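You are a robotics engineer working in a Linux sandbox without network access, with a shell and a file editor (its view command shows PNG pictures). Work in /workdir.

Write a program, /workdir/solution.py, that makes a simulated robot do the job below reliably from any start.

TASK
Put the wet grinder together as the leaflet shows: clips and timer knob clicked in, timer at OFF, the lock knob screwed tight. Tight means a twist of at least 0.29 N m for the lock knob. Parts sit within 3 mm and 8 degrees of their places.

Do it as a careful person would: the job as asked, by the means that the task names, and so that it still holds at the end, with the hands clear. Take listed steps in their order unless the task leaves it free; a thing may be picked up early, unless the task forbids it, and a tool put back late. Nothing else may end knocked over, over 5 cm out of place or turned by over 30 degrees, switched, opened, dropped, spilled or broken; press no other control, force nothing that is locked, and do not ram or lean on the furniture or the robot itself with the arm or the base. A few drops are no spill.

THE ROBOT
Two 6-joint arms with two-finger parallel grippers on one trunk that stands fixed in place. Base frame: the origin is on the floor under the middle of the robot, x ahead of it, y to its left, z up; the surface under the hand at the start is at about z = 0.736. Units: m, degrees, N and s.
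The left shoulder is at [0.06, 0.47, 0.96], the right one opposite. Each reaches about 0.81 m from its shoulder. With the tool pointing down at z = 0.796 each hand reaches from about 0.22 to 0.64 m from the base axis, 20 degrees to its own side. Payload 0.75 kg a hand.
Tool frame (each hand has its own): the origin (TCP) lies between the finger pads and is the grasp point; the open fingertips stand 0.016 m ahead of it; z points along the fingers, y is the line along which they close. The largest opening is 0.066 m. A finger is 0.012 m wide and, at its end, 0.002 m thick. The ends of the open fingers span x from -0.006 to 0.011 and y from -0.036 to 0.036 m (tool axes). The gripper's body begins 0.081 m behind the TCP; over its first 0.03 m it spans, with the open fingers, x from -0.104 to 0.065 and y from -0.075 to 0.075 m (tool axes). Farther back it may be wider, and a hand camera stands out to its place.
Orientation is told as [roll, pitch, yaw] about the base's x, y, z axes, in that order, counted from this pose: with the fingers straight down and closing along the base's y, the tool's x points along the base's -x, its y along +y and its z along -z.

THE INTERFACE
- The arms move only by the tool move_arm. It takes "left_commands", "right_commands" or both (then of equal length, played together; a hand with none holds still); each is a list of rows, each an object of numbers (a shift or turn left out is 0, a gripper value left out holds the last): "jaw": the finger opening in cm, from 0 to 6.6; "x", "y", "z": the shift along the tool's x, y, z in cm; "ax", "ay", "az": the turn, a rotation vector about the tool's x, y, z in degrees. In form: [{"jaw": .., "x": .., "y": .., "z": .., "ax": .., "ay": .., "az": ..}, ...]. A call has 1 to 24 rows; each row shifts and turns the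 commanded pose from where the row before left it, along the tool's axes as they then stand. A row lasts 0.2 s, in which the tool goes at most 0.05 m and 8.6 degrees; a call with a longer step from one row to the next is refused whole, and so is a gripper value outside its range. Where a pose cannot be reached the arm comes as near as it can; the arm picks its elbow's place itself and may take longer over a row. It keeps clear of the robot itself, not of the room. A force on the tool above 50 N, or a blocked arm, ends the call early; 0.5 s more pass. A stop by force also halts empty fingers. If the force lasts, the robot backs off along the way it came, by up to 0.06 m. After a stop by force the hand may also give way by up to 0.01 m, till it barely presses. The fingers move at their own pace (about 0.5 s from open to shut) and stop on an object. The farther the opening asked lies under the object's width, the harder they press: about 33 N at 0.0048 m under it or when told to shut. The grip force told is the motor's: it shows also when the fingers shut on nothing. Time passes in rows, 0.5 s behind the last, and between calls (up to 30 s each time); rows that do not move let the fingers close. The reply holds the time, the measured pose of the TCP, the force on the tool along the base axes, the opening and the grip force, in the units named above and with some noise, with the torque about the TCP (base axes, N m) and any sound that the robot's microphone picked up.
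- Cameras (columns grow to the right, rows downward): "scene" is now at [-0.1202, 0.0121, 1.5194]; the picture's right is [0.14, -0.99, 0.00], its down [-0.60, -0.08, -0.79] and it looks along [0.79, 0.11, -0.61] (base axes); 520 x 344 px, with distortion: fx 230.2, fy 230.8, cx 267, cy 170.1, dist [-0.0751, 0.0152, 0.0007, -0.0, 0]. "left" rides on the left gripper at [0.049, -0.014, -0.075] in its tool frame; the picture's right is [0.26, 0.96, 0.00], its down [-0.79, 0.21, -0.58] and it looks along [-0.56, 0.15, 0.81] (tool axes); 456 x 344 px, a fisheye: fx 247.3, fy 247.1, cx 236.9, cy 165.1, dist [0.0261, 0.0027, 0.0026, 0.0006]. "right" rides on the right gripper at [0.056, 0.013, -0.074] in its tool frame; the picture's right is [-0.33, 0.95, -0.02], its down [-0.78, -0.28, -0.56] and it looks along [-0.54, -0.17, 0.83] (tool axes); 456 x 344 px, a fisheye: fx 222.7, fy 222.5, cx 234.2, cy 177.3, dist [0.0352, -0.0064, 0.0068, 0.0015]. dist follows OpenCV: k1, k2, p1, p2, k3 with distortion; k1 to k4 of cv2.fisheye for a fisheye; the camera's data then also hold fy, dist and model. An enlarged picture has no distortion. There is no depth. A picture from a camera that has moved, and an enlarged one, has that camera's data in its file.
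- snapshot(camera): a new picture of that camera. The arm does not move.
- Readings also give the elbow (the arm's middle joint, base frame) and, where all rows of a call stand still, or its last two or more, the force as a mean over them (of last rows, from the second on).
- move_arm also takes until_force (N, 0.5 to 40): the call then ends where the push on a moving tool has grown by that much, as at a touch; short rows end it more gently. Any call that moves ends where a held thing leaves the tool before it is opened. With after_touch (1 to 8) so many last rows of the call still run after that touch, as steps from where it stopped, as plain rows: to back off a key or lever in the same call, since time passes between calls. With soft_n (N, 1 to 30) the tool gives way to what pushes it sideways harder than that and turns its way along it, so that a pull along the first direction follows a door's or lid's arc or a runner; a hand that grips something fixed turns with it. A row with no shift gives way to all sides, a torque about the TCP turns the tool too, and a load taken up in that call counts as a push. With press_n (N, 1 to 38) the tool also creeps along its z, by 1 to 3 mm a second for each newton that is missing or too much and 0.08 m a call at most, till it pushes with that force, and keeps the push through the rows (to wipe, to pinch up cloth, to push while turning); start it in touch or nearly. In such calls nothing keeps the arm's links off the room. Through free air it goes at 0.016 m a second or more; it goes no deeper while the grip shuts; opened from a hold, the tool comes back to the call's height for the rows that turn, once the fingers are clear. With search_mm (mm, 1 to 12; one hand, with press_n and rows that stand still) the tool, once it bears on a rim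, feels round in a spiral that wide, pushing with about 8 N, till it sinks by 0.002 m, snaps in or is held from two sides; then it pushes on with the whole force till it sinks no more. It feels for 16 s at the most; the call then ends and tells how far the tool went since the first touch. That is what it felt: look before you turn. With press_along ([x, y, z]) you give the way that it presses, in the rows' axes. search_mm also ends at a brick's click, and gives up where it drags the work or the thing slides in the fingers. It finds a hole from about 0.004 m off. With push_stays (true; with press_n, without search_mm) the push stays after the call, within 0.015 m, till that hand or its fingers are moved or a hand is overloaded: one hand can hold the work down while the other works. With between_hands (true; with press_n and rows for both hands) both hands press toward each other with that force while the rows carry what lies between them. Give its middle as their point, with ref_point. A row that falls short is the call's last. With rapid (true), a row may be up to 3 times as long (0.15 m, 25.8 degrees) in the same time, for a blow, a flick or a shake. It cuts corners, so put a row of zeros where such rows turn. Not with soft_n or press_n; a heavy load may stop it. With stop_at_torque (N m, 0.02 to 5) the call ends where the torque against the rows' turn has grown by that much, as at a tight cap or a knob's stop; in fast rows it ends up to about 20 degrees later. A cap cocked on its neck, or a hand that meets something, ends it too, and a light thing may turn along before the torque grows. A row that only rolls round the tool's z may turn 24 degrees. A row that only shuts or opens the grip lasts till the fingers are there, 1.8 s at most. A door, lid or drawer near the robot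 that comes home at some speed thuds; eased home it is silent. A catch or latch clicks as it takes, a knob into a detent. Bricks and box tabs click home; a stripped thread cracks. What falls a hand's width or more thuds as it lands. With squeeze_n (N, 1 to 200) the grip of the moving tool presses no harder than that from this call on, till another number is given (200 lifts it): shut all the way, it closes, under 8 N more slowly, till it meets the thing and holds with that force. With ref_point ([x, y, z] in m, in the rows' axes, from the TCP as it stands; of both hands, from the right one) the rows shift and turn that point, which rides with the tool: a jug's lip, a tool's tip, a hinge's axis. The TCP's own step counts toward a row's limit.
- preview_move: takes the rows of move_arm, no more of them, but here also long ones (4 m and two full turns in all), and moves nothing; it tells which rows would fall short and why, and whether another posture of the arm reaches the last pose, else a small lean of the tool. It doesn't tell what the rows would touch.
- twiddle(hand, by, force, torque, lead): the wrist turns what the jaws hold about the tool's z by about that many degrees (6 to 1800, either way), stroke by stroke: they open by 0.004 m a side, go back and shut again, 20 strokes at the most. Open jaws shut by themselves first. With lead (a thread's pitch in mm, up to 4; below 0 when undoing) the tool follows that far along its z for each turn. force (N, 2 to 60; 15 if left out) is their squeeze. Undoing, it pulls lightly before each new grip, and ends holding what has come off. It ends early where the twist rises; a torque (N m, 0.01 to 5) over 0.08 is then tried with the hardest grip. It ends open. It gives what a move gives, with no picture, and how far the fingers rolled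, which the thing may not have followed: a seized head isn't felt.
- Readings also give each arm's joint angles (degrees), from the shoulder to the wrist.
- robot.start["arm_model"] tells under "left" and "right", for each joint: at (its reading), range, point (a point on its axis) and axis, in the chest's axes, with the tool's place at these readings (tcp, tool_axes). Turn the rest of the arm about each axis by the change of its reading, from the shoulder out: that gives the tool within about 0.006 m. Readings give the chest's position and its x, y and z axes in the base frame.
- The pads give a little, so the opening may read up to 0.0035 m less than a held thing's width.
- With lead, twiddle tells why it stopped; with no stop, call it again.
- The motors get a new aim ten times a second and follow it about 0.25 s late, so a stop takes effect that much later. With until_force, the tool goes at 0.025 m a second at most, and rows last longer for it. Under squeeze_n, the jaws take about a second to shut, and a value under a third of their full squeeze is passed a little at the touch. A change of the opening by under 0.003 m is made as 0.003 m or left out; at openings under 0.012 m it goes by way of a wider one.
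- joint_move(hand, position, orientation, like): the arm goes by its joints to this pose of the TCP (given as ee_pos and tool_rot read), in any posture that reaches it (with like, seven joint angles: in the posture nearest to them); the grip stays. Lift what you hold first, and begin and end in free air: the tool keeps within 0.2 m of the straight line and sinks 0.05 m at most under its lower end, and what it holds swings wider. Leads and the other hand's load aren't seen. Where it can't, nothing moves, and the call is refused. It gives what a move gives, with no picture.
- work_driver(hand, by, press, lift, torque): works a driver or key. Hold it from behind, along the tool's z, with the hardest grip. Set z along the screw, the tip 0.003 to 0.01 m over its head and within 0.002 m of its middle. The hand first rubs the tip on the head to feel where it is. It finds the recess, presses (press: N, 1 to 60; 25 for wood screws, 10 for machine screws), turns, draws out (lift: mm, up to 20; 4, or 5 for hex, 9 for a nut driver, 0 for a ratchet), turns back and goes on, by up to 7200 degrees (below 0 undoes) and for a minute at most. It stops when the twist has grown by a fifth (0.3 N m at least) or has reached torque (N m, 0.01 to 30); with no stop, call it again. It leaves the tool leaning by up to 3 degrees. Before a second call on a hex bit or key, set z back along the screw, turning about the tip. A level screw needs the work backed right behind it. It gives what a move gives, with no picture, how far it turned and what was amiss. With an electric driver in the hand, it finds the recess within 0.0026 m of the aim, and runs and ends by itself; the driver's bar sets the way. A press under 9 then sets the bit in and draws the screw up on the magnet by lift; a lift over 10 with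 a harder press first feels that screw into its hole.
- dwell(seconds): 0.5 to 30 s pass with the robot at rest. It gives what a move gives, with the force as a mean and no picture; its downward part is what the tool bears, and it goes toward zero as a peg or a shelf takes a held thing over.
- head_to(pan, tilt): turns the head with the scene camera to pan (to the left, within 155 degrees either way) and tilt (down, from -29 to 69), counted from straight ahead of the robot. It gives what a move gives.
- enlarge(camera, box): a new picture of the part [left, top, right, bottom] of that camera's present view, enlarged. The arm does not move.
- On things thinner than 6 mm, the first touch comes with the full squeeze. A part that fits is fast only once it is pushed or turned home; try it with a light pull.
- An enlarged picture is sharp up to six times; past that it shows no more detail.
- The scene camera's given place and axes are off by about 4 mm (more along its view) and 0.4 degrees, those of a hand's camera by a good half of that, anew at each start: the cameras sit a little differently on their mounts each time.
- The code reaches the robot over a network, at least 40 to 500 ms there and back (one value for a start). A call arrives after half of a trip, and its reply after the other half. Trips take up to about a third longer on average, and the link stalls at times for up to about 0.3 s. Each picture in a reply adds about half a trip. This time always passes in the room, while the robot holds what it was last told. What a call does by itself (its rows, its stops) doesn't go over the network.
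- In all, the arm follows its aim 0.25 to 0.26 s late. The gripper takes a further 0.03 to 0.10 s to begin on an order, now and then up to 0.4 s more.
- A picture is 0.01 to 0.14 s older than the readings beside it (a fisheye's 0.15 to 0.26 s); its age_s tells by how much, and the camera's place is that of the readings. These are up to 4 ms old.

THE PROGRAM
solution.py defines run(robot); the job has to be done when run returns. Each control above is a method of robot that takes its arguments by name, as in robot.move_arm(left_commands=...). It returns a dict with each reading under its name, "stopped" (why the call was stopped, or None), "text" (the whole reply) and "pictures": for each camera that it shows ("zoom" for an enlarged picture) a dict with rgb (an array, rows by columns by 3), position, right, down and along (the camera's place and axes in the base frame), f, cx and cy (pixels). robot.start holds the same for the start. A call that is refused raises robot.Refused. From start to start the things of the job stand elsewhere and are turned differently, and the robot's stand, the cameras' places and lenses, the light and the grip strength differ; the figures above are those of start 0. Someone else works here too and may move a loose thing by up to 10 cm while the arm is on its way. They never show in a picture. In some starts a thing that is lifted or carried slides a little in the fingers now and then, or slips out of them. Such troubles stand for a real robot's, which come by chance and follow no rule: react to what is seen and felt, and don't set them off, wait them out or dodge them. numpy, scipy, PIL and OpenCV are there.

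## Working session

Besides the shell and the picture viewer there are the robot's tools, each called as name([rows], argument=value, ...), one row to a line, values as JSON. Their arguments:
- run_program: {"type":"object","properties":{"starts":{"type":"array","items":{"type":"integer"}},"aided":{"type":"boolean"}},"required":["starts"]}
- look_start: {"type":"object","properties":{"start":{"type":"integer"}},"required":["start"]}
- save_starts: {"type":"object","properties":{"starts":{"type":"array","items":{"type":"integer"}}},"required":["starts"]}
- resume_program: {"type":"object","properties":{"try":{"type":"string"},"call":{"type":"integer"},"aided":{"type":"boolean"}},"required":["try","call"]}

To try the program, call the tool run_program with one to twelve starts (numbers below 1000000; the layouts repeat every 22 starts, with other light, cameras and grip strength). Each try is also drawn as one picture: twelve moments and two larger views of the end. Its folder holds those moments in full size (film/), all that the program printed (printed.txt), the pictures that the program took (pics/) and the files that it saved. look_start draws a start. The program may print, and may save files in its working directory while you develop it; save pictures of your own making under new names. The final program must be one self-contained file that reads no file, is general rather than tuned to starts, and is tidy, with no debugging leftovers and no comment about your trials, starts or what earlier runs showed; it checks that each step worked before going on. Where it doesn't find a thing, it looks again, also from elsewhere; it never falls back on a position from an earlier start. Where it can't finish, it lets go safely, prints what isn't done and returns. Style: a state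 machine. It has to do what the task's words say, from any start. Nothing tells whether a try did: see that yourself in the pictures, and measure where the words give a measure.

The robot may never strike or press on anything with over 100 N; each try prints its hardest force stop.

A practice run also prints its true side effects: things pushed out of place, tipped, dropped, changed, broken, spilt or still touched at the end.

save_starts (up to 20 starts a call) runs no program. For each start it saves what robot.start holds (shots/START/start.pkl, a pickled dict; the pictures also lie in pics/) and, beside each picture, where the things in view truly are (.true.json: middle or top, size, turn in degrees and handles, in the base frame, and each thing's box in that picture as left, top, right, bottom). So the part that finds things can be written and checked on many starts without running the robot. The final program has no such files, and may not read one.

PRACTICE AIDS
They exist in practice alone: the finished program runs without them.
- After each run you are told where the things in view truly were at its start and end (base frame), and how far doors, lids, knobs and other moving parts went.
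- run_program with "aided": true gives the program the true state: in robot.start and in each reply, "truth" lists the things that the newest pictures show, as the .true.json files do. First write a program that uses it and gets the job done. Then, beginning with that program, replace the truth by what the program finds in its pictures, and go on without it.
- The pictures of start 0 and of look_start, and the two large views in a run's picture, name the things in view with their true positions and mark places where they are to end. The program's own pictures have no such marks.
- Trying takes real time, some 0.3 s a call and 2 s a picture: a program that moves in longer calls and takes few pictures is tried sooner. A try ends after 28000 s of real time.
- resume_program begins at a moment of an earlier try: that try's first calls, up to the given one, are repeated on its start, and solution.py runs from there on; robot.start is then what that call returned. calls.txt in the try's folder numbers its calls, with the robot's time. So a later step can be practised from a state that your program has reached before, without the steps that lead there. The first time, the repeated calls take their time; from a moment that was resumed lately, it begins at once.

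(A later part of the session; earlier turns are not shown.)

```bash
cd /workdir && ls runs | tail -12 && wc -l src/* && cat src/70_job.py
```

```text
073_start82
073_start83
073_start84
073_start85
073_start87
073_start95
074_start106
074_start107
074_start84
074_start85
074_start86
074_start98
   286 src/10_geometry.py
   199 src/20_models.py
   387 src/30_vision.py
   308 src/40_arm.py
   408 src/50_scene.py
   457 src/60_planner.py
   693 src/70_job.py
  2738 total


# ---------------------------------------------------------------- the job

PATIENCE = 10  # setbacks allowed for one part
TIGHT = 0.29  # N m: the twist that the lock knob needs
FULL_SQUEEZE = 200


def note(*words):
    pass


class Job:
    """A state machine: each state is a method that does one step, checks it and returns the next state."""

    def __init__(self, robot):
        self.robot = robot
        self.belief = Belief()
        self.arms = [Arm(robot, side, self.belief) for side in ("left", "right")]
        self.scene = Scene(robot, self.belief, self.arms)
        self.planner = Planner(self.scene)
        self.todo = self.scene.parts[1:]
        self.stage = self.survey  # the state from which the work is taken up again after a setback
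        self.arm = self.plan = None
        self.bearing = None  # the pose of the hand that was chosen for setting the held part down
        self.spin = 0.0  # the turn that the cradle or the lock knob is to get
        self.setbacks = self.rounds = self.presses = self.catches = self.pulls = self.retries = 0

    @property
    def part(self):
        return self.todo[0]

    def run(self, state=None):
        state = state or self.survey
        while state and self.setbacks < PATIENCE + 7:
            try:
                state = self.step(state)
            except (Trouble, self.robot.Refused) as trouble:
                print(trouble)
                self.setbacks += 1
                state = self.recover if self.setbacks < PATIENCE + 4 else self.give_up
        print("Not put on: " + ", ".join(part.name for part in self.todo) if self.todo else "The grinder is put together.")

    def step(self, state):
        return state()

    # moves and looks that several states use

    @staticmethod
    def home(arm):
        return tool_pose((0.25, arm.sign * 0.44, 1.08), 0, 0)

    def nearer(self, point):
        return self.arms[int(point[1] < self.scene.base.at[1])]

    def use(self, arm):
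        """Only one arm is over the table at a time."""
        if self.arm not in (None, arm):
            self.travel(self.home(self.arm), lift=HOVER)
            self.arm.jump(self.arm.joints(self.home(self.arm)))
        self.arm = arm

    def travel(self, goal, jaw=None, lift=0.0):
        way = self.planner.route(self.arm, goal, self.arm.width if jaw is None else jaw, lift)
        self.arm.follow(np.vstack([way, way[-1:]]), jaw=jaw, jaw_row=len(way) // 2)

    def rise(self, by=HOVER, **how):
        self.arm.slide(self.arm.above(self.arm.hand.world, by), **how)

    def look(self, *lead, view=None):
        """Looks from the working hand; tells whether the first of the given parts is where it was expected."""
        amiss = self.scene.look(self.arm, lead, view)
        return not any((self.scene.base if part.done else part) in amiss for part in lead[:1])

    def peer(self, target, distance, turn=0, tilt=5, spin=0):
        """Turns the working hand's camera on a place; tells whether the arm could."""
        arm, camera = self.arm, self.arm.camera.T
        R = tool_pose(target, heading_of(target - arm.root[:3, 3]) + turn * DEG, tilt * DEG)[:3, :3] @ rot_z(spin * DEG)
        goal = arm.leaned(pose(target - R @ (camera[:3, 3] + distance * camera[:3, 2]), R), 35 * DEG)
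        free = leeway(arm.joints(goal)) > 0 and crowding(arm, goal, WIDEST, self.scene.obstacles()) == 0
        if free:
            self.travel(goal, jaw=WIDEST)
        return free

    def miss(self, goal):
        """Where the fingertips are against where a pose would have them."""
        return apply(self.arm.hand.world, FINGERTIP) - apply(goal, FINGERTIP)

    def settle(self, goal, tolerance=1.3 * MM, tries=3):
        for _ in range(tries):
            aim = self.arm.spared(goal)
            turn = np.linalg.norm(difference(aim, self.arm.hand.world)[3:])
            if np.linalg.norm(self.miss(aim) * [1, 1, 0.5]) < tolerance and turn < DEG:
                return
            self.correct(aim)

    def correct(self, goal):
        self.travel(goal) if self.arm.load > LIGHT or self.arm.q[2] < 44 * DEG else self.arm.slide(goal)

    def jolt(self):
        """After a touch, the base may have slid, and the cradle turned if the hand is near it."""
        self.belief.loosen(self.scene.base, spread((1, 1, 0), (0, 0, 0.4)))
        if self.scene.cradle.done and np.linalg.norm((self.arm.hand.at - self.scene.base.at) * FLAT) < 0.095:
            self.belief.loosen(self.scene.cradle, spread((0.3, 0.3, 0), (0.3, 0.3, 5)))

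    def close_on(self, plan, squeeze=FULL_SQUEEZE, gap=PICK_GAP):
        """Comes down on a part from above, after a last look, and shuts the fingers on it."""
        self.use(plan.arm)
        arm, part = plan.arm, plan.part
        clear = apply(part.world, part.cloud())[:, 2].max() + 12 * MM - apply(plan.hand, FINGERTIP)[2]
        for height in sorted({max(clear, HOVER), np.clip(clear, HOVER, 50 * MM)}, reverse=True):
            self.travel(plan.over(height), jaw=plan.width + gap)
            if not self.scene.inspect(arm, part):
                part.lose()
                raise Trouble(f"the {part.name} is not where it was")
            if (np.abs(difference(part.world @ plan.grip, plan.hand)) > spread(30, (8, 8, 25))).any():
                raise Trouble(f"the {part.name} lies another way")
        self.settle(plan.over(HOVER), 4 * MM, 1)
        arm.slide(plan.over(0.5 * MM))
        self.grasp(plan, squeeze)

    def grasp(self, plan, squeeze):
        arm, part, goal = plan.arm, plan.part, plan.over(0)
        threaded = part.name == "lock knob" and part.seated()
        tolerance = (2.5 if threaded else 1.5) * MM
        self.settle(goal, tolerance, 2)
        note("at grip", self.miss(goal) / MM)
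        if np.linalg.norm(self.miss(goal)) < 3 * tolerance:
            arm.set_jaw(0, squeeze_n=squeeze)
            note("width", arm.width / MM, plan.width / MM)
            if -5 * MM < arm.width - plan.width < (1.5 + 0.3 * self.setbacks) * MM:
                return
            part.lose()
        raise Trouble(f"the fingers did not get hold of the {part.name}")

    def check_held(self):
        if abs(self.arm.width - self.plan.width) > 6 * MM:
            self.arm.held, self.stage = None, self.choose
            self.part.lose()
            raise Trouble(f"the {self.part.name} has slipped out of the fingers")

    def look_at_held(self):
        """Sees where the grinder stands and how the part lies in the fingers; tells whether that could be made out."""
        arm, part, scene = self.arm, self.part, self.scene
        self.check_held()
        eye, lead = scene.eyes[arm], (part, part.seat.parent)
        view = eye.whole()
        self.belief.loosen(arm.grip, spread((1.2, 0.2, 1.2), (1, 1 if part.name == "clip" else 4, 1)))
        amiss = scene.look(arm, lead, view)
        if part in amiss:
            self.belief.loosen(arm.grip, spread((5, 0.3, 5), (4, 15, 4)))
        if scene.base in amiss:
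            scene.check_base()
        if part in amiss or scene.base in amiss:
            amiss = scene.look(arm, lead, view)
        if part.name == "clip" and part not in amiss:
            self.belief.loosen(arm.grip, spread((0.5, 0.1, 0.5), (0.3, 2, 0.3)))
            self.look(part, view=eye.close_up(part.middle, 0.035))
        if part is scene.drum and part not in amiss:
            scene.watch(arm)
        return part not in amiss

    def destination(self):
        """Where the held part is to go, a little aside after a failed try."""
        tries = self.setbacks + self.catches
        return shifted(self.part.goal, 0.9 * MM * rot_z(2.4 * tries)[0] * (tries > 1))

    def placing(self, where):
        """The hand's pose, with the least turn from the chosen one, that brings the held part to a pose."""
        poses = where @ self.part.sized(self.part.kind.alike) @ self.arm.hand.seen_from(self.part)
        return self.arm.leaned(poses[np.argmax((poses[:, :3, :3] * self.bearing[:3, :3]).sum((1, 2)))], 33 * DEG)

    def let_go(self, place):
        """Leaves the held part at a place and looks whether it stays there."""
        arm, part = self.arm, self.part
        play, proud = (1.5, part.kind.proud) if place is part.seat else (20, 0)
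        offset = np.clip(part.offset(place), -spread((play, play, 0), (0, 0, 180)), spread((play, play, proud), (0, 0, 180)))
        doubt = spread((1.5, 0.5, 0.7), 1) if part.name == "clip" and proud else spread((1.5, 1.5, 0.2 + proud / 5), (0.5, 0.5, 2))
        self.belief.put(part, place.parent, nudged(place.T, offset), doubt)
        if part.mass < HEAVY:
            arm.relax()
        arm.held, self.stage = None, self.choose
        arm.follow(arm.q[None], jaw=self.plan.width + RELEASE_GAP, free=False)
        self.jolt()
        for _ in range(2):
            self.rise()
            if self.scene.inspect(arm, part, place.parent):
                return
        part.lose()

    def skittish(self):
        """Whether the held part is light and goes onto the cradle, which turns away if it is touched amiss."""
        return self.part.kind.on == "cradle" and self.arm.load < LIGHT

    def lower(self, goal, room, step):
        """Lowers the held part to a pose; tells whether it got there.

        Where it catches, a weighty part is wiggled, and a light one is raised and tried a little aside.
        """
        arm, part, aim = self.arm, self.part, goal
        outside = part.offset(part.seat)[2] > part.entry - 3 * MM
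        for attempt in range(3 if arm.load > LIGHT else 1 if self.skittish() and outside else 7):
            height = self.miss(goal)[2]
            if attempt and arm.load > LIGHT:
                aim = shifted(aim, -0.6 * np.clip(self.miss(goal) * FLAT, -3 * MM, 3 * MM))
                touching, radius = shifted(aim, (height - MM) * UP), 1.2 * MM * attempt
                arm.push(np.array([arm.joints(arm.swayed(touching, radius * way)) for way in Round.spokes(1, 0.8)]), -UP)
            elif attempt:
                aim = shifted(goal, 1.5 * MM * rot_z(2.4 * attempt)[0])
                arm.push(arm.line(shifted(aim, (height + 5 * MM) * UP), 3 * MM), 0)
            arm.push(arm.line(shifted(aim, -2 * MM * UP), step), -2 * UP)
            note("insert", attempt, self.miss(goal) / MM, arm.force)
            if self.miss(goal)[2] < room:
                return True
        return False

    def snug(self, goal):
        """Draws a clip in its slot toward its stone, since farther out it would topple into the drum."""
        arm, inward = self.arm, -self.part.seat.world[:3, 0]
        for force in (1, 3, 5):
            if not arm.snapped and self.miss(goal) @ inward < 0.6 * MM:
                arm.push(arm.line(shifted(goal, (1.3 * inward - UP) * MM), MM), force * inward - 1.5 * UP)
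                note("snug", force, self.miss(goal) @ inward / MM, self.miss(goal) / MM, arm.force)

    def skew(self):
        """How far the cradle is turned from where the leaflet shows it."""
        return self.scene.cradle.offset(self.scene.cradle.seat)[5]

    def swing(self, start, angle):
        """Postures that take the hand from a pose round the shaft."""
        hub = self.scene.base.point(SHAFT_TIP * MM * UP)
        shares = eased(int(abs(angle) / (7 * DEG)) + 3)
        return np.array([self.arm.joints(about(hub, rot_z(share * angle)) @ start) for share in shares])

    def touch(self, goal):
        """Brings the shut fingertips down onto what they meet in a pose."""
        over = self.arm.above(goal, 10 * MM)
        self.travel(over, jaw=0)
        self.settle(over)
        self.arm.push(self.arm.line(shifted(goal, -5 * MM * UP), 5 * MM), -4 * UP)

    def press(self, goal, most=46):
        """Presses down harder and harder till something snaps."""
        arm, before = self.arm, 4
        for force in (force for force in (14, 21, 27, 32, 37, 42, 46) if force <= most):
            q = arm.joints(shifted(goal, self.miss(goal)[2] * UP))
            q[1:3] = arm.q[1:3]
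            arm.push(np.array([q, q]), np.outer([(before + force) / 2, force], -UP))
            note("press", force, self.miss(goal) / MM, arm.force)
            before = force
            strained = arm.aim is None or np.linalg.norm(arm.force) > 44 and not self.scene.helper
            if arm.snapped or strained or np.linalg.norm(self.miss(goal)) > 9 * MM:
                break
        self.part.fast = arm.snapped
        arm.relax()

    def dismiss_helper(self):
        helper = self.scene.helper
        if helper:
            self.use(helper)
            self.scene.helper = None
            helper.relax()
            self.rise(jaw=0.04, jaw_row=2, free=False)
            self.jolt()
            self.look(self.scene.cradle)

    # states: getting ready

    def survey(self):
        for arm in self.arms:
            self.scene.calibrate_camera(arm)
            arm.jump(arm.joints(self.home(arm)))
        self.scene.survey()
        self.planner.uneven = [stone.at for stone in self.scene.named("stone")]
        return self.calibrate

    def calibrate(self):
        """Learns how each hand truly stands against its readings from looks at the things on the table."""
        scene, self.stage = self.scene, self.calibrate
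        for arm in self.arms:
            self.use(arm)
            near = np.mean([p.at for p in scene.known(scene.base) if arm.sign * p.at[1] > 0] or [scene.sides[arm]], axis=0)
            top = scene.base.point(BASE_TOP * MM * UP) if scene.base.found else scene.sides[arm] * [1, 0, 1.1]
            for view in ((near, 0.33, 0, -10), (near, 0.3, 50, 20, 70), (near, 0.3, -50, 20, -70), (top, 0.32, 0, 10)):
                if self.peer(*view):
                    self.look()
        return self.pull_base if scene.base.found else self.finish

    def pull_base(self):
        """Draws the base by its shaft toward the table's edge, where the hands can reach down into the drum."""
        base, self.stage = self.scene.base, self.pull_base
        shift = self.planner.base_shift(0.012 * (self.pulls > 0)) if self.pulls < 6 else None
        plan = shift is not None and self.planner.pulling(shift, self.arm)
        if not plan:
            self.setbacks, self.stage = 0, self.choose
            return self.choose
        self.pulls += 1
        self.close_on(plan, gap=2 * PICK_GAP)
        arm, before = self.arm, base.at
        self.tow(plan, shift)
        arm.set_jaw(plan.width + 2 * PICK_GAP)
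        self.jolt()
        arm.slide(shifted(arm.hand.world, 0.02 * UP - 0.07 * arm.hand.world[:3, 2]), 25 * MM)
        if not self.look(base):
            raise Trouble("the base has not followed the hand")
< truncated lines 328-403 >
...found:
            raise Trouble(f"the {part.name} is not to be seen")
        return self.choose

    def examine(self):
        """Takes closer looks at a part that seems to lie where no hand can take it well."""
        part = self.part
        self.use(self.nearer(part.at))
        seen = [self.scene.inspect(self.arm, part) for turn in (-40, 40) if self.peer(part.at, 0.22, turn, 15)]
        if self.setbacks % 2 or not all(seen):
            part.lose()
        raise Trouble(f"no good hold brings the {part.name} to its place")

    def turn_cradle(self):
        """Turns the cradle by its hub."""
        cradle = self.scene.cradle
        plan = self.planner.stroke(cradle, self.spin, self.arm)
        note("stroke", plan.arm.side, self.spin / DEG, plan.spin / DEG, 180 - tilt_of(plan.hand) / DEG)
        self.close_on(plan)
        arm = self.arm
        before = arm.hand.world
        arm.push(self.swing(plan.over(0), plan.spin + np.sign(plan.spin) * DEG), 0)
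        cradle.T = cradle.T @ pose(R=rot_z(yaw_of(arm.hand.world @ inverse(before))))
        arm.set_jaw(plan.width + PICK_GAP)
        self.rise()
        self.jolt()
        self.look(cradle)
        note("turned", self.skew() / DEG)
        return self.choose

    def pick(self):
        plan, part = self.plan, self.part
        self.planner.failed.append(plan)
        self.close_on(plan)
        self.planner.failed.remove(plan)
        arm = self.arm
        planned = part.seen_from(arm.hand) @ plan.grip
        slid = pose((apply(planned, FINGERTIP) - FINGERTIP) * [1, 0, 1], rot_y(difference(planned, np.eye(4))[4]))
        self.belief.put(arm.grip, arm.hand, pose(FINGERTIP), spread((1, 0.4, 1), 1.5))
        self.belief.put(part, arm.grip, slid @ pose(-FINGERTIP) @ inverse(plan.grip), spread(0, 0))
        arm.held, arm.spent, arm.snapped = part, part.name == "stone", False
        too_far = part.name == "cover" and not part.handled and arm.q[1] > FAR_OUT + 5 * DEG
        part.handled, part.fast, part.lost_at_seat, part.last_seen = True, False, False, []
        plan.hand, self.presses, self.retries, self.stage = arm.hand.world, 0, 0, self.carry
        if too_far:
            return self.draw_near
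        self.rise(free=arm.load < LIGHT)
        self.check_held()
        return self.carry

    def draw_near(self):
        """Draws a part that is too far out for the shoulder to lift it nearer, where it is taken anew."""
        table = self.scene.table
        self.arm.trace(self.planner.skimming(self.arm), free=False)
        self.let_go(Frame(self.part.seen_from(table), table))
        return self.choose

    def carry(self):
        arm, part = self.arm, self.part
        if self.plan.stopover is not None:
            return self.set_aside
        self.bearing = self.planner.placing(arm, part.seat.world, part.entry + 7 * MM)
        if self.bearing is None:
            return self.put_back
        if arm.spent and arm.joints(self.bearing)[1] < arm.q[1] - 3 * DEG:
            arm.spent = False
            return self.carry
        if part.name == "lock knob":
            _, self.bearing, self.spin = self.planner.arc(arm, self.bearing, part.seat.at, -np.pi)
        goal = arm.above(self.bearing, self.planner.rise(part))
        goal = arm.leaning(arm.tip(goal), 1.5 * DEG * arm.load) @ goal
        self.travel(arm.spared(goal) if arm.spent else goal)
        return self.align

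    def set_aside(self):
        """Lays the part down where it can be taken in a better hold or by the other hand."""
        arm, scene, where = self.arm, self.scene, self.plan.stopover
        self.bearing = self.planner.placing(arm, where, HOVER)
        if self.bearing is None:
            return self.put_back
        self.travel(arm.above(self.bearing, 20 * MM))
        self.look_at_held()
        arm.push(arm.line(shifted(self.placing(where), -1.5 * MM * UP), 6 * MM), -UP)
        support = scene.base if where[2, 3] > scene.base.at[2] + 0.06 else scene.table
        mistaken = self.stage == self.put_back and self.rounds > 2
        self.let_go(Frame(inverse(support.world) @ where, support))
        if mistaken and self.part.found:
            self.part.lose()
        return self.choose

    def align(self):
        """Brings the held part exactly over its seat."""
        arm, part, self.stage = self.arm, self.part, self.align
        self.belief.loosen(self.scene.base, spread((0.3, 0.3, 0.1), (0, 0, 0.2)))
        if part.shape.reach > 0.12:
            self.scene.check_base()
        for _ in range(4):
            if not self.look_at_held() or self.planner.placing(arm, part.seat.world, 0) is None:
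                return self.put_back
            if self.planner.placing(arm, part.seat.world, 0, self.bearing) is None:
                self.stage = self.carry
                raise Trouble(f"the {part.name} has turned in the fingers")
            goal = arm.above(self.placing(self.destination()), part.entry + 7 * MM)
            twist = difference(goal, arm.hand.world)
            note("align", twist / spread(1, 1), difference(self.arm.grip.T, pose(FINGERTIP)) / spread(1, 1))
            if (np.abs(twist) < spread((4, 4, 12), 4.5)).all():
                break
            self.correct(arm.spared(goal))
        self.settle(goal, (1 + 0.5 * arm.load) * MM)
        return self.start_thread if part.name == "lock knob" else self.insert

    def insert(self):
        """Lowers the part into its seat. One that is well on its way and nearly there may slide the rest by itself."""
        arm, part = self.arm, self.part
        goal, long = self.placing(self.destination()), part.entry > 40 * MM
        short = stop_short(arm, goal, arm.width + RELEASE_GAP, self.scene.obstacles(part), part.kind.slack)[1]
        bites = [bite * MM for bite in ((26, 50) if long else (11,)) if part.entry > 1.8 * bite * MM]
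        begun = all(self.lower(arm.above(goal, part.entry - bite), min(0.4 * bite, 14 * MM), 4 * MM) for bite in bites)
        down = begun and self.lower(shifted(goal, short * UP), 4 * MM, (5 + 4 * long) * MM)
        if not (down or begun and self.miss(goal)[2] < min(part.entry - 14 * MM, 0.05 + arm.load)):
            arm.push(arm.line(arm.spared(arm.above(goal, part.entry + 7 * MM)), 6 * MM), 0)
            self.catches += self.skittish()
            if self.catches % 3:
                self.jolt()
                return self.align
            raise Trouble(f"the {part.name} does not go into its place")
        if part.name == "timer knob":
            self.press(goal)
        elif part.name == "clip":
            self.snug(goal)
        return self.release

    def start_thread(self):
        """Sets the lock knob on the shaft and gives it a first turn, in which it finds the thread."""
        arm, part = self.arm, self.part
        goal = shifted(self.placing(self.destination()), (part.entry - 3 * MM) * UP)
        arm.push(arm.line(goal, 4 * MM), -4 * UP)
        arm.push(self.swing(goal, self.spin), -3 * UP)
        self.jolt()
        self.look_at_held()
        note("thread", part.offset(part.seat) / spread(1, 1))
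        if part.offset(part.seat)[2] > part.entry - 2.2 * MM:
            self.rise(15 * MM)
            raise Trouble("the lock knob does not find the thread")
        return self.release

    def release(self):
        part = self.part
        if self.skittish() and not self.arm.snapped:
            self.jolt()
            if self.look_at_held() and np.linalg.norm(part.offset(part.seat)[:2]) > 6 * MM:
                self.rise(part.entry + 7 * MM, free=False)
                raise Trouble(f"the cradle has turned away from the {part.name}")
        self.let_go(part.seat)
        part.fast = self.arm.snapped
        note("seated", part.name, part.found, part.offset(part.seat) / spread(1, 1))
        return self.choose

    def click(self):
        """Presses a clip or the timer knob home with the shut fingertips."""
        part = self.part
        if part.fast:
            return self.tick_off
        unsteady = part.name == "clip" and not self.scene.helper
        if unsteady and self.presses:
            return self.steady_cradle
        plan = self.planner.pressing(part, self.arm)
        if plan.spin:
            self.spin = plan.spin
            return self.turn_cradle
        self.use(plan.arm)
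        self.arm.snapped, self.presses = False, self.presses + 1
        if self.scene.helper:
            self.travel(plan.over(HOVER), jaw=0.04)
            self.belief.loosen(part, spread((0.5, 0.5, 3), 1))
            self.look(part, part.seat.parent)
        self.touch(plan.over(0))
        self.press(plan.over(-3 * MM), 32 if unsteady else 46)
        self.rise(jaw=0.04, jaw_row=2, free=False)
        self.jolt()
        self.belief.loosen(part, spread(1, 1))
        if not (self.look(part, part.seat.parent) or part.fast):
            part.lose()
        note("clicked", part.fast, part.found, part.offset(part.seat) / spread(1, 1))
        self.dismiss_helper()
        return self.tick_off if part.fast and part.name == "clip" else self.choose

    def steady_cradle(self):
        """Under a stiff clip the cradle tips, and the axle takes the push. So the other hand holds the far stone down."""
        scene, clip = self.scene, self.part
        stone = max(scene.named("stone"), key=lambda stone: np.linalg.norm(stone.at - clip.at))
        arm = self.nearer(stone.at) if self.presses == 1 else self.arms[self.presses % 2]
        self.spin = arm.sign * np.pi / 2 - heading_of(stone.at - scene.base.at)
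        if abs(self.spin) > 15 * DEG:
            return self.turn_cradle
        self.use(arm)
        self.travel(arm.above(self.planner.steadying(arm, stone), HOVER), jaw=0)
        self.look(scene.cradle)
        self.touch(self.planner.steadying(arm, stone))
        arm.push(np.array([arm.q] * 3), np.outer([12, 21, 29], -UP))
        self.jolt()
        scene.helper, self.arm = arm, None
        return self.click

    def screw(self):
        """Turns the lock knob, stroke by stroke, till it is down on the washer and the twist has risen.

        The fingers act as a slipping clutch: they squeeze only as hard as that twist needs, which spares the thread.
        The last strokes are short, since slipping fingers creep off the knob.
        """
        part, squeeze = self.part, 18 + 4 * self.setbacks
        plan = self.planner.stroke(part, -150 * DEG, self.arm)
        idle = [0.08 + 0.37 * np.sin(tilt_of(plan.hand))]  # twists that the joints' friction alone shows
        arm, end, twist = plan.arm, plan.turned(plan.spin), 0.0
        for stroke in range(int(12 * 2 * np.pi / abs(plan.spin))):
            angle = max(plan.spin, -DEG * (40 if twist > 0.12 else 75 if part.offset(part.seat)[2] < MM else 360))
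            start = end.turned(-angle)
            if stroke:
                back = yaw_of(start.over(0) @ inverse(arm.hand.world))
                arm.follow(self.swing(start.turned(-back).over(0), back))
            (self.grasp if stroke else self.close_on)(start, squeeze)
            arm.push(self.swing(start.over(0), angle), -3 * UP * (stroke < 2))
            twist = arm.torque[2] - np.median(idle)
            if twist > 0.12:
                squeeze = min(1.3 * squeeze, FULL_SQUEEZE)
            else:
                idle.append(arm.torque[2])
            arm.push(np.array([arm.q] * 3), 0, jaw=plan.width + PICK_GAP, jaw_row=1)
            self.jolt()
            self.belief.loosen(part, spread((0, 0, 1), 0))
            if not self.look(part):
                raise Trouble("the lock knob is not on the shaft")
            note("screw", angle / DEG, twist, np.median(idle), squeeze, part.offset(part.seat)[2] / MM)
            margin = 1.4 if self.setbacks < 3 and squeeze < FULL_SQUEEZE else 1.1
            if twist > margin * TIGHT and part.offset(part.seat)[2] < 1.5 * MM:
                return self.tick_off
        raise Trouble("the lock knob does not get tight")

    def tick_off(self):
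        part = self.todo.pop(0)
        part.done = True
        self.belief.put(part, part.seat.parent, nudged(part.seat.T, part.offset(part.seat) * [1, 1, 0, 0, 0, 1]),
                        spread((0.5, 0.5, 0.3), (0.3, 0.3, 1)))
        self.setbacks = self.rounds = self.presses = self.catches = 0
        if part is self.scene.drum:
            self.scene.named("sleeve")[0].found = False  # easily mistaken, and the drum may have hidden the true one
            return self.look_round
        return self.verify if part is self.scene.parts[-1] else self.choose

    def verify(self):
        """With the hands away, looks whether the loose cover has stayed on."""
        scene, cover = self.scene, self.scene.named("cover")[0]
        self.use(None)
        scene.check_base()
        if scene.in_seat(cover, scene.head):
            return self.finish
        cover.done = False
        cover.lose()
        self.todo.append(cover)
        raise Trouble("the cover has come off")

    # states: after a setback, and at the end

    def recover(self):
        arm = self.arm
        if arm and arm.held:
            self.check_held()
            arm.spent = arm.load > LIGHT
            self.scene.check_base()
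            self.jolt()
            self.retries += 1
            if self.retries in (2, 4) and arm.q[1] > FAR_OUT and self.stage != self.align:
                return self.draw_near
            return self.stage if self.retries < 3 + 2 * arm.load and self.setbacks < PATIENCE else self.put_back
        if arm:
            arm.set_jaw(min(arm.width + RELEASE_GAP, WIDEST))
        self.dismiss_helper()
        self.use(None)
        if self.scene.base.found:
            self.scene.check_base()
        return self.stage

    def put_back(self):
        """Sets the held part down on a free place, or else where it was taken."""
        arm, part, table, self.stage = self.arm, self.part, self.scene.table, self.put_back
        self.planner.failed.append(self.plan)
        self.plan.stopover = self.planner.resting_place(arm)
        if self.plan.stopover is not None:
            return self.set_aside
        self.travel(arm.above(self.plan.hand, 20 * MM))
        arm.push(arm.line(self.plan.hand, 5 * MM), -UP)
        self.let_go(Frame(part.seen_from(table), table))
        return self.choose

    def give_up(self):
        """Lowers what is still held onto whatever is under it and opens the fingers."""
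        arm = self.arm
        if arm and arm.held:
            points, obstacles = apply(arm.held.world, arm.held.cloud()), self.scene.obstacles(arm.held)
            drop = next(z for z in np.arange(0, 1, 2 * MM) if distances(points - z * UP, obstacles, 2 * MM).min() < MM)
            arm.push(arm.line(shifted(arm.hand.world, -drop * UP), 8 * MM), 0)
            arm.held = None
            arm.set_jaw(arm.width + RELEASE_GAP)
        return self.finish

    def finish(self):
        self.dismiss_helper()
        self.use(None)


def run(robot):
    Job(robot).run()
```

```bash
cd /workdir && ls runs/074_start86 | grep -v '^[vw][0-9]' | tr '\n' ' '; echo; grep -n -i 'clip' runs/074_start86/log.txt | head -80
```

```text
calls.pkl calls.txt ck_000_survey_coupling.pkl ck_014_calibrate_coupling.pkl ck_032_pull_base_coupling.pkl ck_057_pull_base_coupling.pkl ck_076_choose_coupling.pkl ck_076_pick_coupling.pkl ck_076_pull_base_coupling.pkl ck_083_carry_coupling.pkl ck_085_align_coupling.pkl ck_087_insert_coupling.pkl ck_090_release_coupling.pkl ck_094_choose_coupling.pkl ck_094_choose_drum.pkl ck_094_pick_drum.pkl ck_094_tick_off_coupling.pkl ck_104_carry_drum.pkl ck_109_align_drum.pkl ck_114_insert_drum.pkl ck_117_release_drum.pkl ck_120_choose_drum.pkl ck_120_look_round_collar.pkl ck_120_tick_off_drum.pkl ck_128_choose_collar.pkl ck_128_pick_collar.pkl ck_130_recover_collar.pkl ck_134_choose_collar.pkl ck_134_find_collar.pkl ck_137_choose_collar.pkl ck_137_pick_collar.pkl ck_142_carry_collar.pkl ck_143_align_collar.pkl ck_146_insert_collar.pkl ck_148_release_collar.pkl ck_152_choose_collar.pkl ck_152_choose_cradle.pkl ck_152_pick_cradle.pkl ck_152_tick_off_collar.pkl ck_158_carry_cradle.pkl ck_159_align_cradle.pkl ck_162_insert_cradle.pkl ck_164_release_cradle.pkl ck_168_choose_cradle.pkl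 ck_168_choose_stone.pkl ck_168_pick_stone.pkl ck_168_tick_off_cradle.pkl ck_175_carry_stone.pkl ck_177_align_stone.pkl ck_183_insert_stone.pkl ck_185_release_stone.pkl ck_189_choose_stone.pkl ck_189_tick_off_stone.pkl ck_189_turn_cradle_stone.pkl ck_198_choose_stone.pkl ck_198_pick_stone.pkl ck_204_carry_stone.pkl ck_206_align_stone.pkl ck_213_insert_stone.pkl ck_215_release_stone.pkl ck_219_choose_clip.pkl ck_219_choose_stone.pkl ck_219_pick_clip.pkl ck_219_tick_off_stone.pkl ck_224_carry_clip.pkl ck_224_set_aside_clip.pkl ck_233_choose_clip.pkl ck_233_pick_clip.pkl ck_241_carry_clip.pkl ck_241_set_aside_clip.pkl ck_249_choose_clip.pkl ck_249_turn_cradle_clip.pkl ck_257_choose_clip.pkl ck_257_pick_clip.pkl ck_265_carry_clip.pkl ck_267_align_clip.pkl ck_273_insert_clip.pkl ck_277_release_clip.pkl ck_283_choose_clip.pkl ck_283_click_clip.pkl ck_283_turn_cradle_clip.pkl ck_294_choose_clip.pkl ck_294_click_clip.pkl ck_294_turn_cradle_clip.pkl ck_305_choose_clip.pkl ck_305_click_clip.pkl ck_316_choose_clip.pkl ck_316_click_clip.pkl ck_316_steady_cradle_clip.pkl ck_316_turn_cradle_clip.pkl ck_325_choose_clip.pkl ck_325_click_clip.pkl ck_325_steady_cradle_clip.pkl ck_332_click_clip.pkl ck_346_choose_clip.pkl ck_346_tick_off_clip.pkl ck_346_turn_cradle_clip.pkl ck_356_choose_clip.pkl ck_356_pick_clip.pkl ck_364_carry_clip.pkl ck_365_align_clip.pkl ck_370_insert_clip.pkl ck_373_release_clip.pkl ck_379_choose_clip.pkl ck_379_click_clip.pkl ck_390_choose_clip.pkl ck_390_click_clip.pkl ck_390_steady_cradle_clip.pkl ck_390_turn_cradle_clip.pkl ck_398_choose_clip.pkl ck_398_click_clip.pkl ck_398_steady_cradle_clip.pkl ck_409_click_clip.pkl ck_429_choose_clip.pkl ck_429_find_clip.pkl ck_468_recover_clip.pkl ck_472_choose_clip.pkl ck_472_find_clip.pkl ck_508_recover_clip.pkl ck_512_choose_clip.pkl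 ck_512_find_clip.pkl ck_555_recover_clip.pkl ck_559_choose_clip.pkl ck_559_find_clip.pkl ck_596_recover_clip.pkl ck_600_choose_clip.pkl ck_600_find_clip.pkl ck_636_recover_clip.pkl ck_640_choose_clip.pkl ck_640_find_clip.pkl ck_649_choose_clip.pkl ck_649_examine_clip.pkl ck_653_recover_clip.pkl ck_657_choose_clip.pkl ck_657_find_clip.pkl ck_699_recover_clip.pkl ck_703_choose_clip.pkl ck_703_find_clip.pkl ck_745_recover_clip.pkl ck_750_choose_clip.pkl ck_750_find_clip.pkl ck_797_recover_clip.pkl ck_801_choose_clip.pkl ck_801_find_clip.pkl ck_843_recover_clip.pkl ck_847_choose_clip.pkl ck_847_find_clip.pkl ck_890_recover_clip.pkl ck_894_choose_clip.pkl ck_894_finish_END.pkl ck_894_finish_clip.pkl film film.png log.txt pics printed.txt solution.py start.pkl 
187:219 400s == choose clip cpu 78 mem 485
188:219 400s plan clip right 13.7 0.15 True 0.0
189:219 400s == pick clip cpu 93 mem 485
190:221 421s   look 4 clip:0.71/118 
193:224 425s == carry clip cpu 94 mem 485
194:224 425s == set_aside clip cpu 94 mem 485
195:227 434s   look 2 base:0.95/108 clip:0.65/103 
196:228 434s   look 2 base:0.94/88 clip:0.67/204 
197:233 440s   look 3 base:0.93/137 clip:0.61/102 
198:233 440s == choose clip cpu 95 mem 485
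199:233 440s plan clip left 13.7 0.091 True 0.0
200:233 440s == pick clip cpu 113 mem 485
201:238 470s   look 7 base:0.92/94 crad:0.65/62 ston:0.15/25 clip:0.55/84 
202:238 470s   look 7 base:0.92/94 crad:0.65/62 ston:0.15/25 clip:0.59/75 
205:241 475s == carry clip cpu 114 mem 485
206:241 475s == set_aside clip cpu 114 mem 485
207:243 476s   look 4 base:0.93/135 clip:0.69/95 
208:244 476s   look 3 base:0.88/74 clip:0.68/189 
209:249 482s   look 7 base:0.91/144 crad:0.45/73 clip:0.57/84 
210:249 482s   look 7 base:0.91/144 crad:0.43/73 clip:0.54/73 
211:249 482s == choose clip cpu 116 mem 485
212:249 482s plan clip right 9.6 58.1 False 15.0
213:249 482s == turn_cradle clip cpu 119 mem 485
220:257 499s == choose clip cpu 121 mem 485
221:257 499s plan clip right 8.2 58.1 False 0.0
222:257 499s == pick clip cpu 125 mem 485
223:261 512s   look 9 base:0.75/190 clip:0.70/72 wipe:0.32/39 
226:265 518s == carry clip cpu 125 mem 485
227:267 525s == align clip cpu 126 mem 485
228:268 525s   look 6 base:0.56/117 crad:0.61/380 clip:0.77/59 
229:269 525s   look 5 base:0.94/121 crad:0.78/162 clip:0.87/116 
231:271 528s   look 6 base:0.51/104 crad:0.61/498 clip:0.85/59 
232:272 528s   look 5 base:0.92/92 crad:0.78/34 clip:0.87/118 
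234:273 530s == insert clip cpu 128 mem 485
239:277 536s == release clip cpu 128 mem 485
240:278 536s   look 6 base:0.72/54 crad:0.51/442 ston:0.32/139 clip:0.77/41 
241:279 536s   look 5 base:0.87/27 crad:0.04/14 clip:0.82/79 
242:283 541s   look 6 base:0.58/112 crad:0.57/784 ston:0.38/248 clip:0.48/51 
243:283 541s   look 6 base:0.58/112 crad:0.57/784 ston:0.38/248 clip:0.57/43 
244:283 541s seated clip True [-0.3, -2.9, 0.5, 0.4, -0.3, 0.9]
245:283 541s == choose clip cpu 130 mem 485
246:283 541s == click clip cpu 130 mem 485
247:283 541s == turn_cradle clip cpu 130 mem 485
249:286 550s   look 11 base:0.34/98 crad:0.66/347 ston:0.25/167 clip:0.72/60 wipe:0.20/33 time:0.25/22 
252:294 564s   look 8 base:0.34/65 crad:0.61/332 ston:0.37/173 ston:0.24/209 clip:0.71/61 
254:294 564s == choose clip cpu 133 mem 485
255:294 564s == click clip cpu 133 mem 485
256:294 564s == turn_cradle clip cpu 133 mem 485
263:305 583s == choose clip cpu 135 mem 485
264:305 583s == click clip cpu 135 mem 485
269:316 598s   look 7 base:0.74/155 crad:0.65/521 clip:0.60/98 
271:316 598s == choose clip cpu 135 mem 485
272:316 598s == click clip cpu 135 mem 485
273:316 598s == steady_cradle clip cpu 135 mem 485
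274:316 598s == turn_cradle clip cpu 135 mem 485
281:325 612s == choose clip cpu 138 mem 485
282:325 612s == click clip cpu 138 mem 485
283:325 612s == steady_cradle clip cpu 138 mem 485
284:329 622s   look 9 base:0.64/152 crad:0.57/637 clip:0.73/39 wipe:0.37/44 time:0.34/26 
285:332 627s == click clip cpu 138 mem 485
286:334 632s   look 8 crad:0.65/316 clip:0.76/69 
290:341 640s   look 8 crad:0.77/181 clip:0.78/65 
292:346 648s   look 9 base:0.60/141 crad:0.73/617 clip:0.68/39 wipe:0.37/44 time:0.34/27 
293:346 648s == tick_off clip cpu 140 mem 485
294:346 648s == choose clip cpu 140 mem 485
295:346 648s plan clip right 4.3 7.7 False 120.0
296:346 648s == turn_cradle clip cpu 141 mem 485
303:356 667s == choose clip cpu 142 mem 485
304:356 667s plan clip right 2.7 7.7 False 0.0
305:356 667s == pick clip cpu 143 mem 485
306:360 678s   look 6 base:0.81/63 clip:0.77/101 cove:0.28/77 
309:364 683s == carry clip cpu 143 mem 485
310:365 688s == align clip cpu 143 mem 485
311:366 688s   look 8 base:0.72/155 crad:0.67/342 clip:0.62/88 
312:367 688s   look 6 base:0.59/135 crad:0.66/1037 ston:0.40/209 clip:0.67/170 
314:369 691s   look 8 base:0.76/192 crad:0.66/277 clip:0.64/83 
315:370 691s   look 5 crad:0.57/599 clip:0.68/165 
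317:370 691s == insert clip cpu 146 mem 485
321:373 696s == release clip cpu 146 mem 485
322:374 696s   look 8 base:0.74/198 crad:0.67/313 clip:0.76/45 wipe:0.39/10 
```

```bash
cd /workdir && sed -n 325,405p src/70_job.py; sed -n 310,365p runs/074_start86/log.txt
```

```text
            self.belief.loosen(base, spread([4, 4, 0] + lost * np.abs(moved) / (3 * MM), (0, 0, 4)))
            self.look(base)
            note("pulled", arm.side, step / MM, moved / MM, extra, yaw_of(base.world) / DEG)
            shift = self.planner.base_shift(0.008)
            if shift is None or lost or k and np.linalg.norm(moved) < 3 * MM:
                return

    # states: one part after the other

    def choose(self):
        """Decides what the next part of the leaflet needs."""
        self.rounds, self.stage = self.rounds + 1, self.choose
        if not self.todo or self.rounds > 3 * PATIENCE or self.setbacks > PATIENCE:
            return self.finish
        part = self.part
        if not part.found:
            return self.find
        if part.seated() and self.presses < (5 if part.name == "clip" else 3):
            return {"clip": self.click, "timer knob": self.click, "lock knob": self.screw}.get(part.name, self.tick_off)
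        if part.name == "sleeve" and abs(self.skew()) > 4 * DEG:
            self.spin = -self.skew()
            return self.turn_cradle
        taken = [other.seat.T for other in self.scene.named(part.name) if other.done]
        plans = []
        for T in part.sized(part.kind.seats):
            if not any(np.allclose(T, other, atol=0.01) for other in taken):
                part.seat = Frame(T, self.scene.named(part.kind.on)[0])
                plans.append(self.planner.plan(part))
        self.plan = plan = min(plans, key=lambda plan: plan.cost)
        if plan.cost > 40 * (1 + self.setbacks):
            return self.examine
        part.seat, self.spin = plan.seat, plan.spin
        note("plan", part.name, plan.arm.side, plan.cost, 180 - tilt_of(plan.hand) / DEG, plan.stopover is not None, plan.spin / DEG)
        return self.turn_cradle if plan.spin else self.pick

    def look_round(self):
        """Looks from the head, with the hands out of the way, for all that is missing."""
        scene = self.scene
        self.use(None)
        scene.check_base()
        scene.search(scene.head, scene.overview(), scene.parts)
        return self.choose

    def find(self):
        """Looks for the missing part, first from the head and then from the hands."""
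        scene, part = self.scene, self.part
        self.look_round()
        for k, target in enumerate(scene.hiding_places(part)):
            if part.found:
                break
            self.use(self.nearer(target))
            turn = 40 * ((k + self.setbacks) % 3 - 1)
            steep = part.handled and scene.in_drum(target)
            if steep and self.peer(target, 0.25, turn / 2, 30, 150 * (-1) ** k) or self.peer(target, 0.32, turn, 10):
                view = scene.eyes[self.arm].whole()
                self.look(view=view)
                scene.search(scene.eyes[self.arm], view, [part])
        if not part.found:
            raise Trouble(f"the {part.name} is not to be seen")
        return self.choose

    def examine(self):
        """Takes closer looks at a part that seems to lie where no hand can take it well."""
        part = self.part
        self.use(self.nearer(part.at))
        seen = [self.scene.inspect(self.arm, part) for turn in (-40, 40) if self.peer(part.at, 0.22, turn, 15)]
        if self.setbacks % 2 or not all(seen):
            part.lose()
        raise Trouble(f"no good hold brings the {part.name} to its place")

    def turn_cradle(self):
        """Turns the cradle by its hub."""
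        cradle = self.scene.cradle
        plan = self.planner.stroke(cradle, self.spin, self.arm)
        note("stroke", plan.arm.side, self.spin / DEG, plan.spin / DEG, 180 - tilt_of(plan.hand) / DEG)
        self.close_on(plan)
        arm = self.arm
        before = arm.hand.world
        arm.push(self.swing(plan.over(0), plan.spin + np.sign(plan.spin) * DEG), 0)
        cradle.T = cradle.T @ pose(R=rot_z(yaw_of(arm.hand.world @ inverse(before))))
        arm.set_jaw(plan.width + PICK_GAP)
365 688s == align clip cpu 143 mem 485
366 688s   look 8 base:0.72/155 crad:0.67/342 clip:0.62/88 
367 688s   look 6 base:0.59/135 crad:0.66/1037 ston:0.40/209 clip:0.67/170 
367 688s align [-3.0, -2.0, -35.0, -0.8, 1.6, 0.8] [-1.3, -0.1, -0.2, 0.4, -1.4, 0.8]
369 691s   look 8 base:0.76/192 crad:0.66/277 clip:0.64/83 
370 691s   look 5 crad:0.57/599 clip:0.68/165 
370 691s align [0.459, 0.204, -0.633, -0.162, 0.546, 0.242] [-1.5, -0.2, 0.5, 0.8, -1.6, 1.1]
370 691s == insert clip cpu 146 mem 485
371 694s insert 0 [0.1, -0.9, -2.8] [5.4, 7.3, 10.9]
372 696s snug 1 0.438 [0.5, -0.1, -1.7] [-16.4, -22.0, -2.2]
373 696s snug 3 0.773 [0.9, -0.2, -1.7] [-2.2, -1.5, -6.2]
373 696s == release clip cpu 146 mem 485
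374 696s   look 8 base:0.74/198 crad:0.67/313 clip:0.76/45 wipe:0.39/10 
375 696s   look 4 crad:0.46/85 clip:0.64/89 
379 702s   look 8 base:0.77/186 crad:0.69/379 ston:0.36/114 clip:0.67/96 
379 702s seated clip True [0.868, -0.788, 0.145, 0.292, -0.071, -0.599]
379 702s == choose clip cpu 148 mem 485
379 702s == click clip cpu 148 mem 485
384 710s press 14 [0.7, -1.2, -1.4] [-2.0, -4.1, 8.4]
385 711s press 21 [0.9, -1.8, -1.6] [2.0, 0.4, 14.1]
386 712s press 27 [0.7, -1.8, -1.9] [17.5, 19.5, 27.9]
387 713s press 32 [-0.1, -2.4, -2.4] [20.6, 24.3, 33.0]
390 715s   look 8 base:0.76/188 crad:0.68/453 clip:0.68/97 
390 715s clicked False True [0.602, -0.47, 0.507, 0.51, -0.097, -0.485]
390 715s == choose clip cpu 148 mem 485
390 715s == click clip cpu 148 mem 485
390 715s == steady_cradle clip cpu 148 mem 485
390 715s == turn_cradle clip cpu 148 mem 485
390 715s stroke right 68.0 68.0 25.1
392 719s   look 8 base:0.32/103 crad:0.71/669 
393 722s at grip [-0.68, 0.097, -0.471]
394 722s width 22.8 24.5
398 729s   look 7 base:0.26/69 crad:0.73/667 
398 729s turned -14.7
398 729s == choose clip cpu 150 mem 485
398 729s == click clip cpu 150 mem 485
398 729s == steady_cradle clip cpu 150 mem 485
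403 740s   look 10 base:0.63/155 crad:0.72/592 clip:0.68/40 wipe:0.37/44 time:0.32/29 
409 747s == click clip cpu 151 mem 485
411 752s   look 7 crad:0.54/376 clip:0.75/88 
417 762s press 14 [-3.7, 0.4, -4.1] [21.6, 23.5, 16.9]
418 763s press 21 [-4.6, -0.3, -4.0] [15.7, 17.5, 17.7]
419 764s press 27 [-5.3, -1.1, -3.9] [12.4, 13.9, 20.0]
420 765s press 32 [-5.4, -2.5, -4.6] [23.6, 23.3, 28.5]
421 766s press 37 [-5.0, -8.6, -6.5] [21.5, 19.9, 34.8]
424 769s   look 8 base:0.91/16 crad:0.79/188 clip:0.28/58 
424 769s clicked False False [1.0, -0.7, 4.2, -0.0, 1.9, -0.3]
429 778s   look 9 base:0.60/136 crad:0.70/582 ston:0.31/141 wipe:0.38/38 time:0.17/26 
429 778s == choose clip cpu 153 mem 485
429 778s == find clip cpu 153 mem 485
432 783s   look 6 base:0.80/203 crad:0.57/249 ston:0.34/102 ston:0.30/111 
434 783s   look 1 clip:0.45/127 
434 783s in seat clip 0.454 0.02 0.252
437 789s   look 7 base:0.77/203 crad:0.49/192 ston:0.12/51 
438 789s   look 1 clip:0.23/87 
438 789s in seat clip 0.235 0.0 0.318
```

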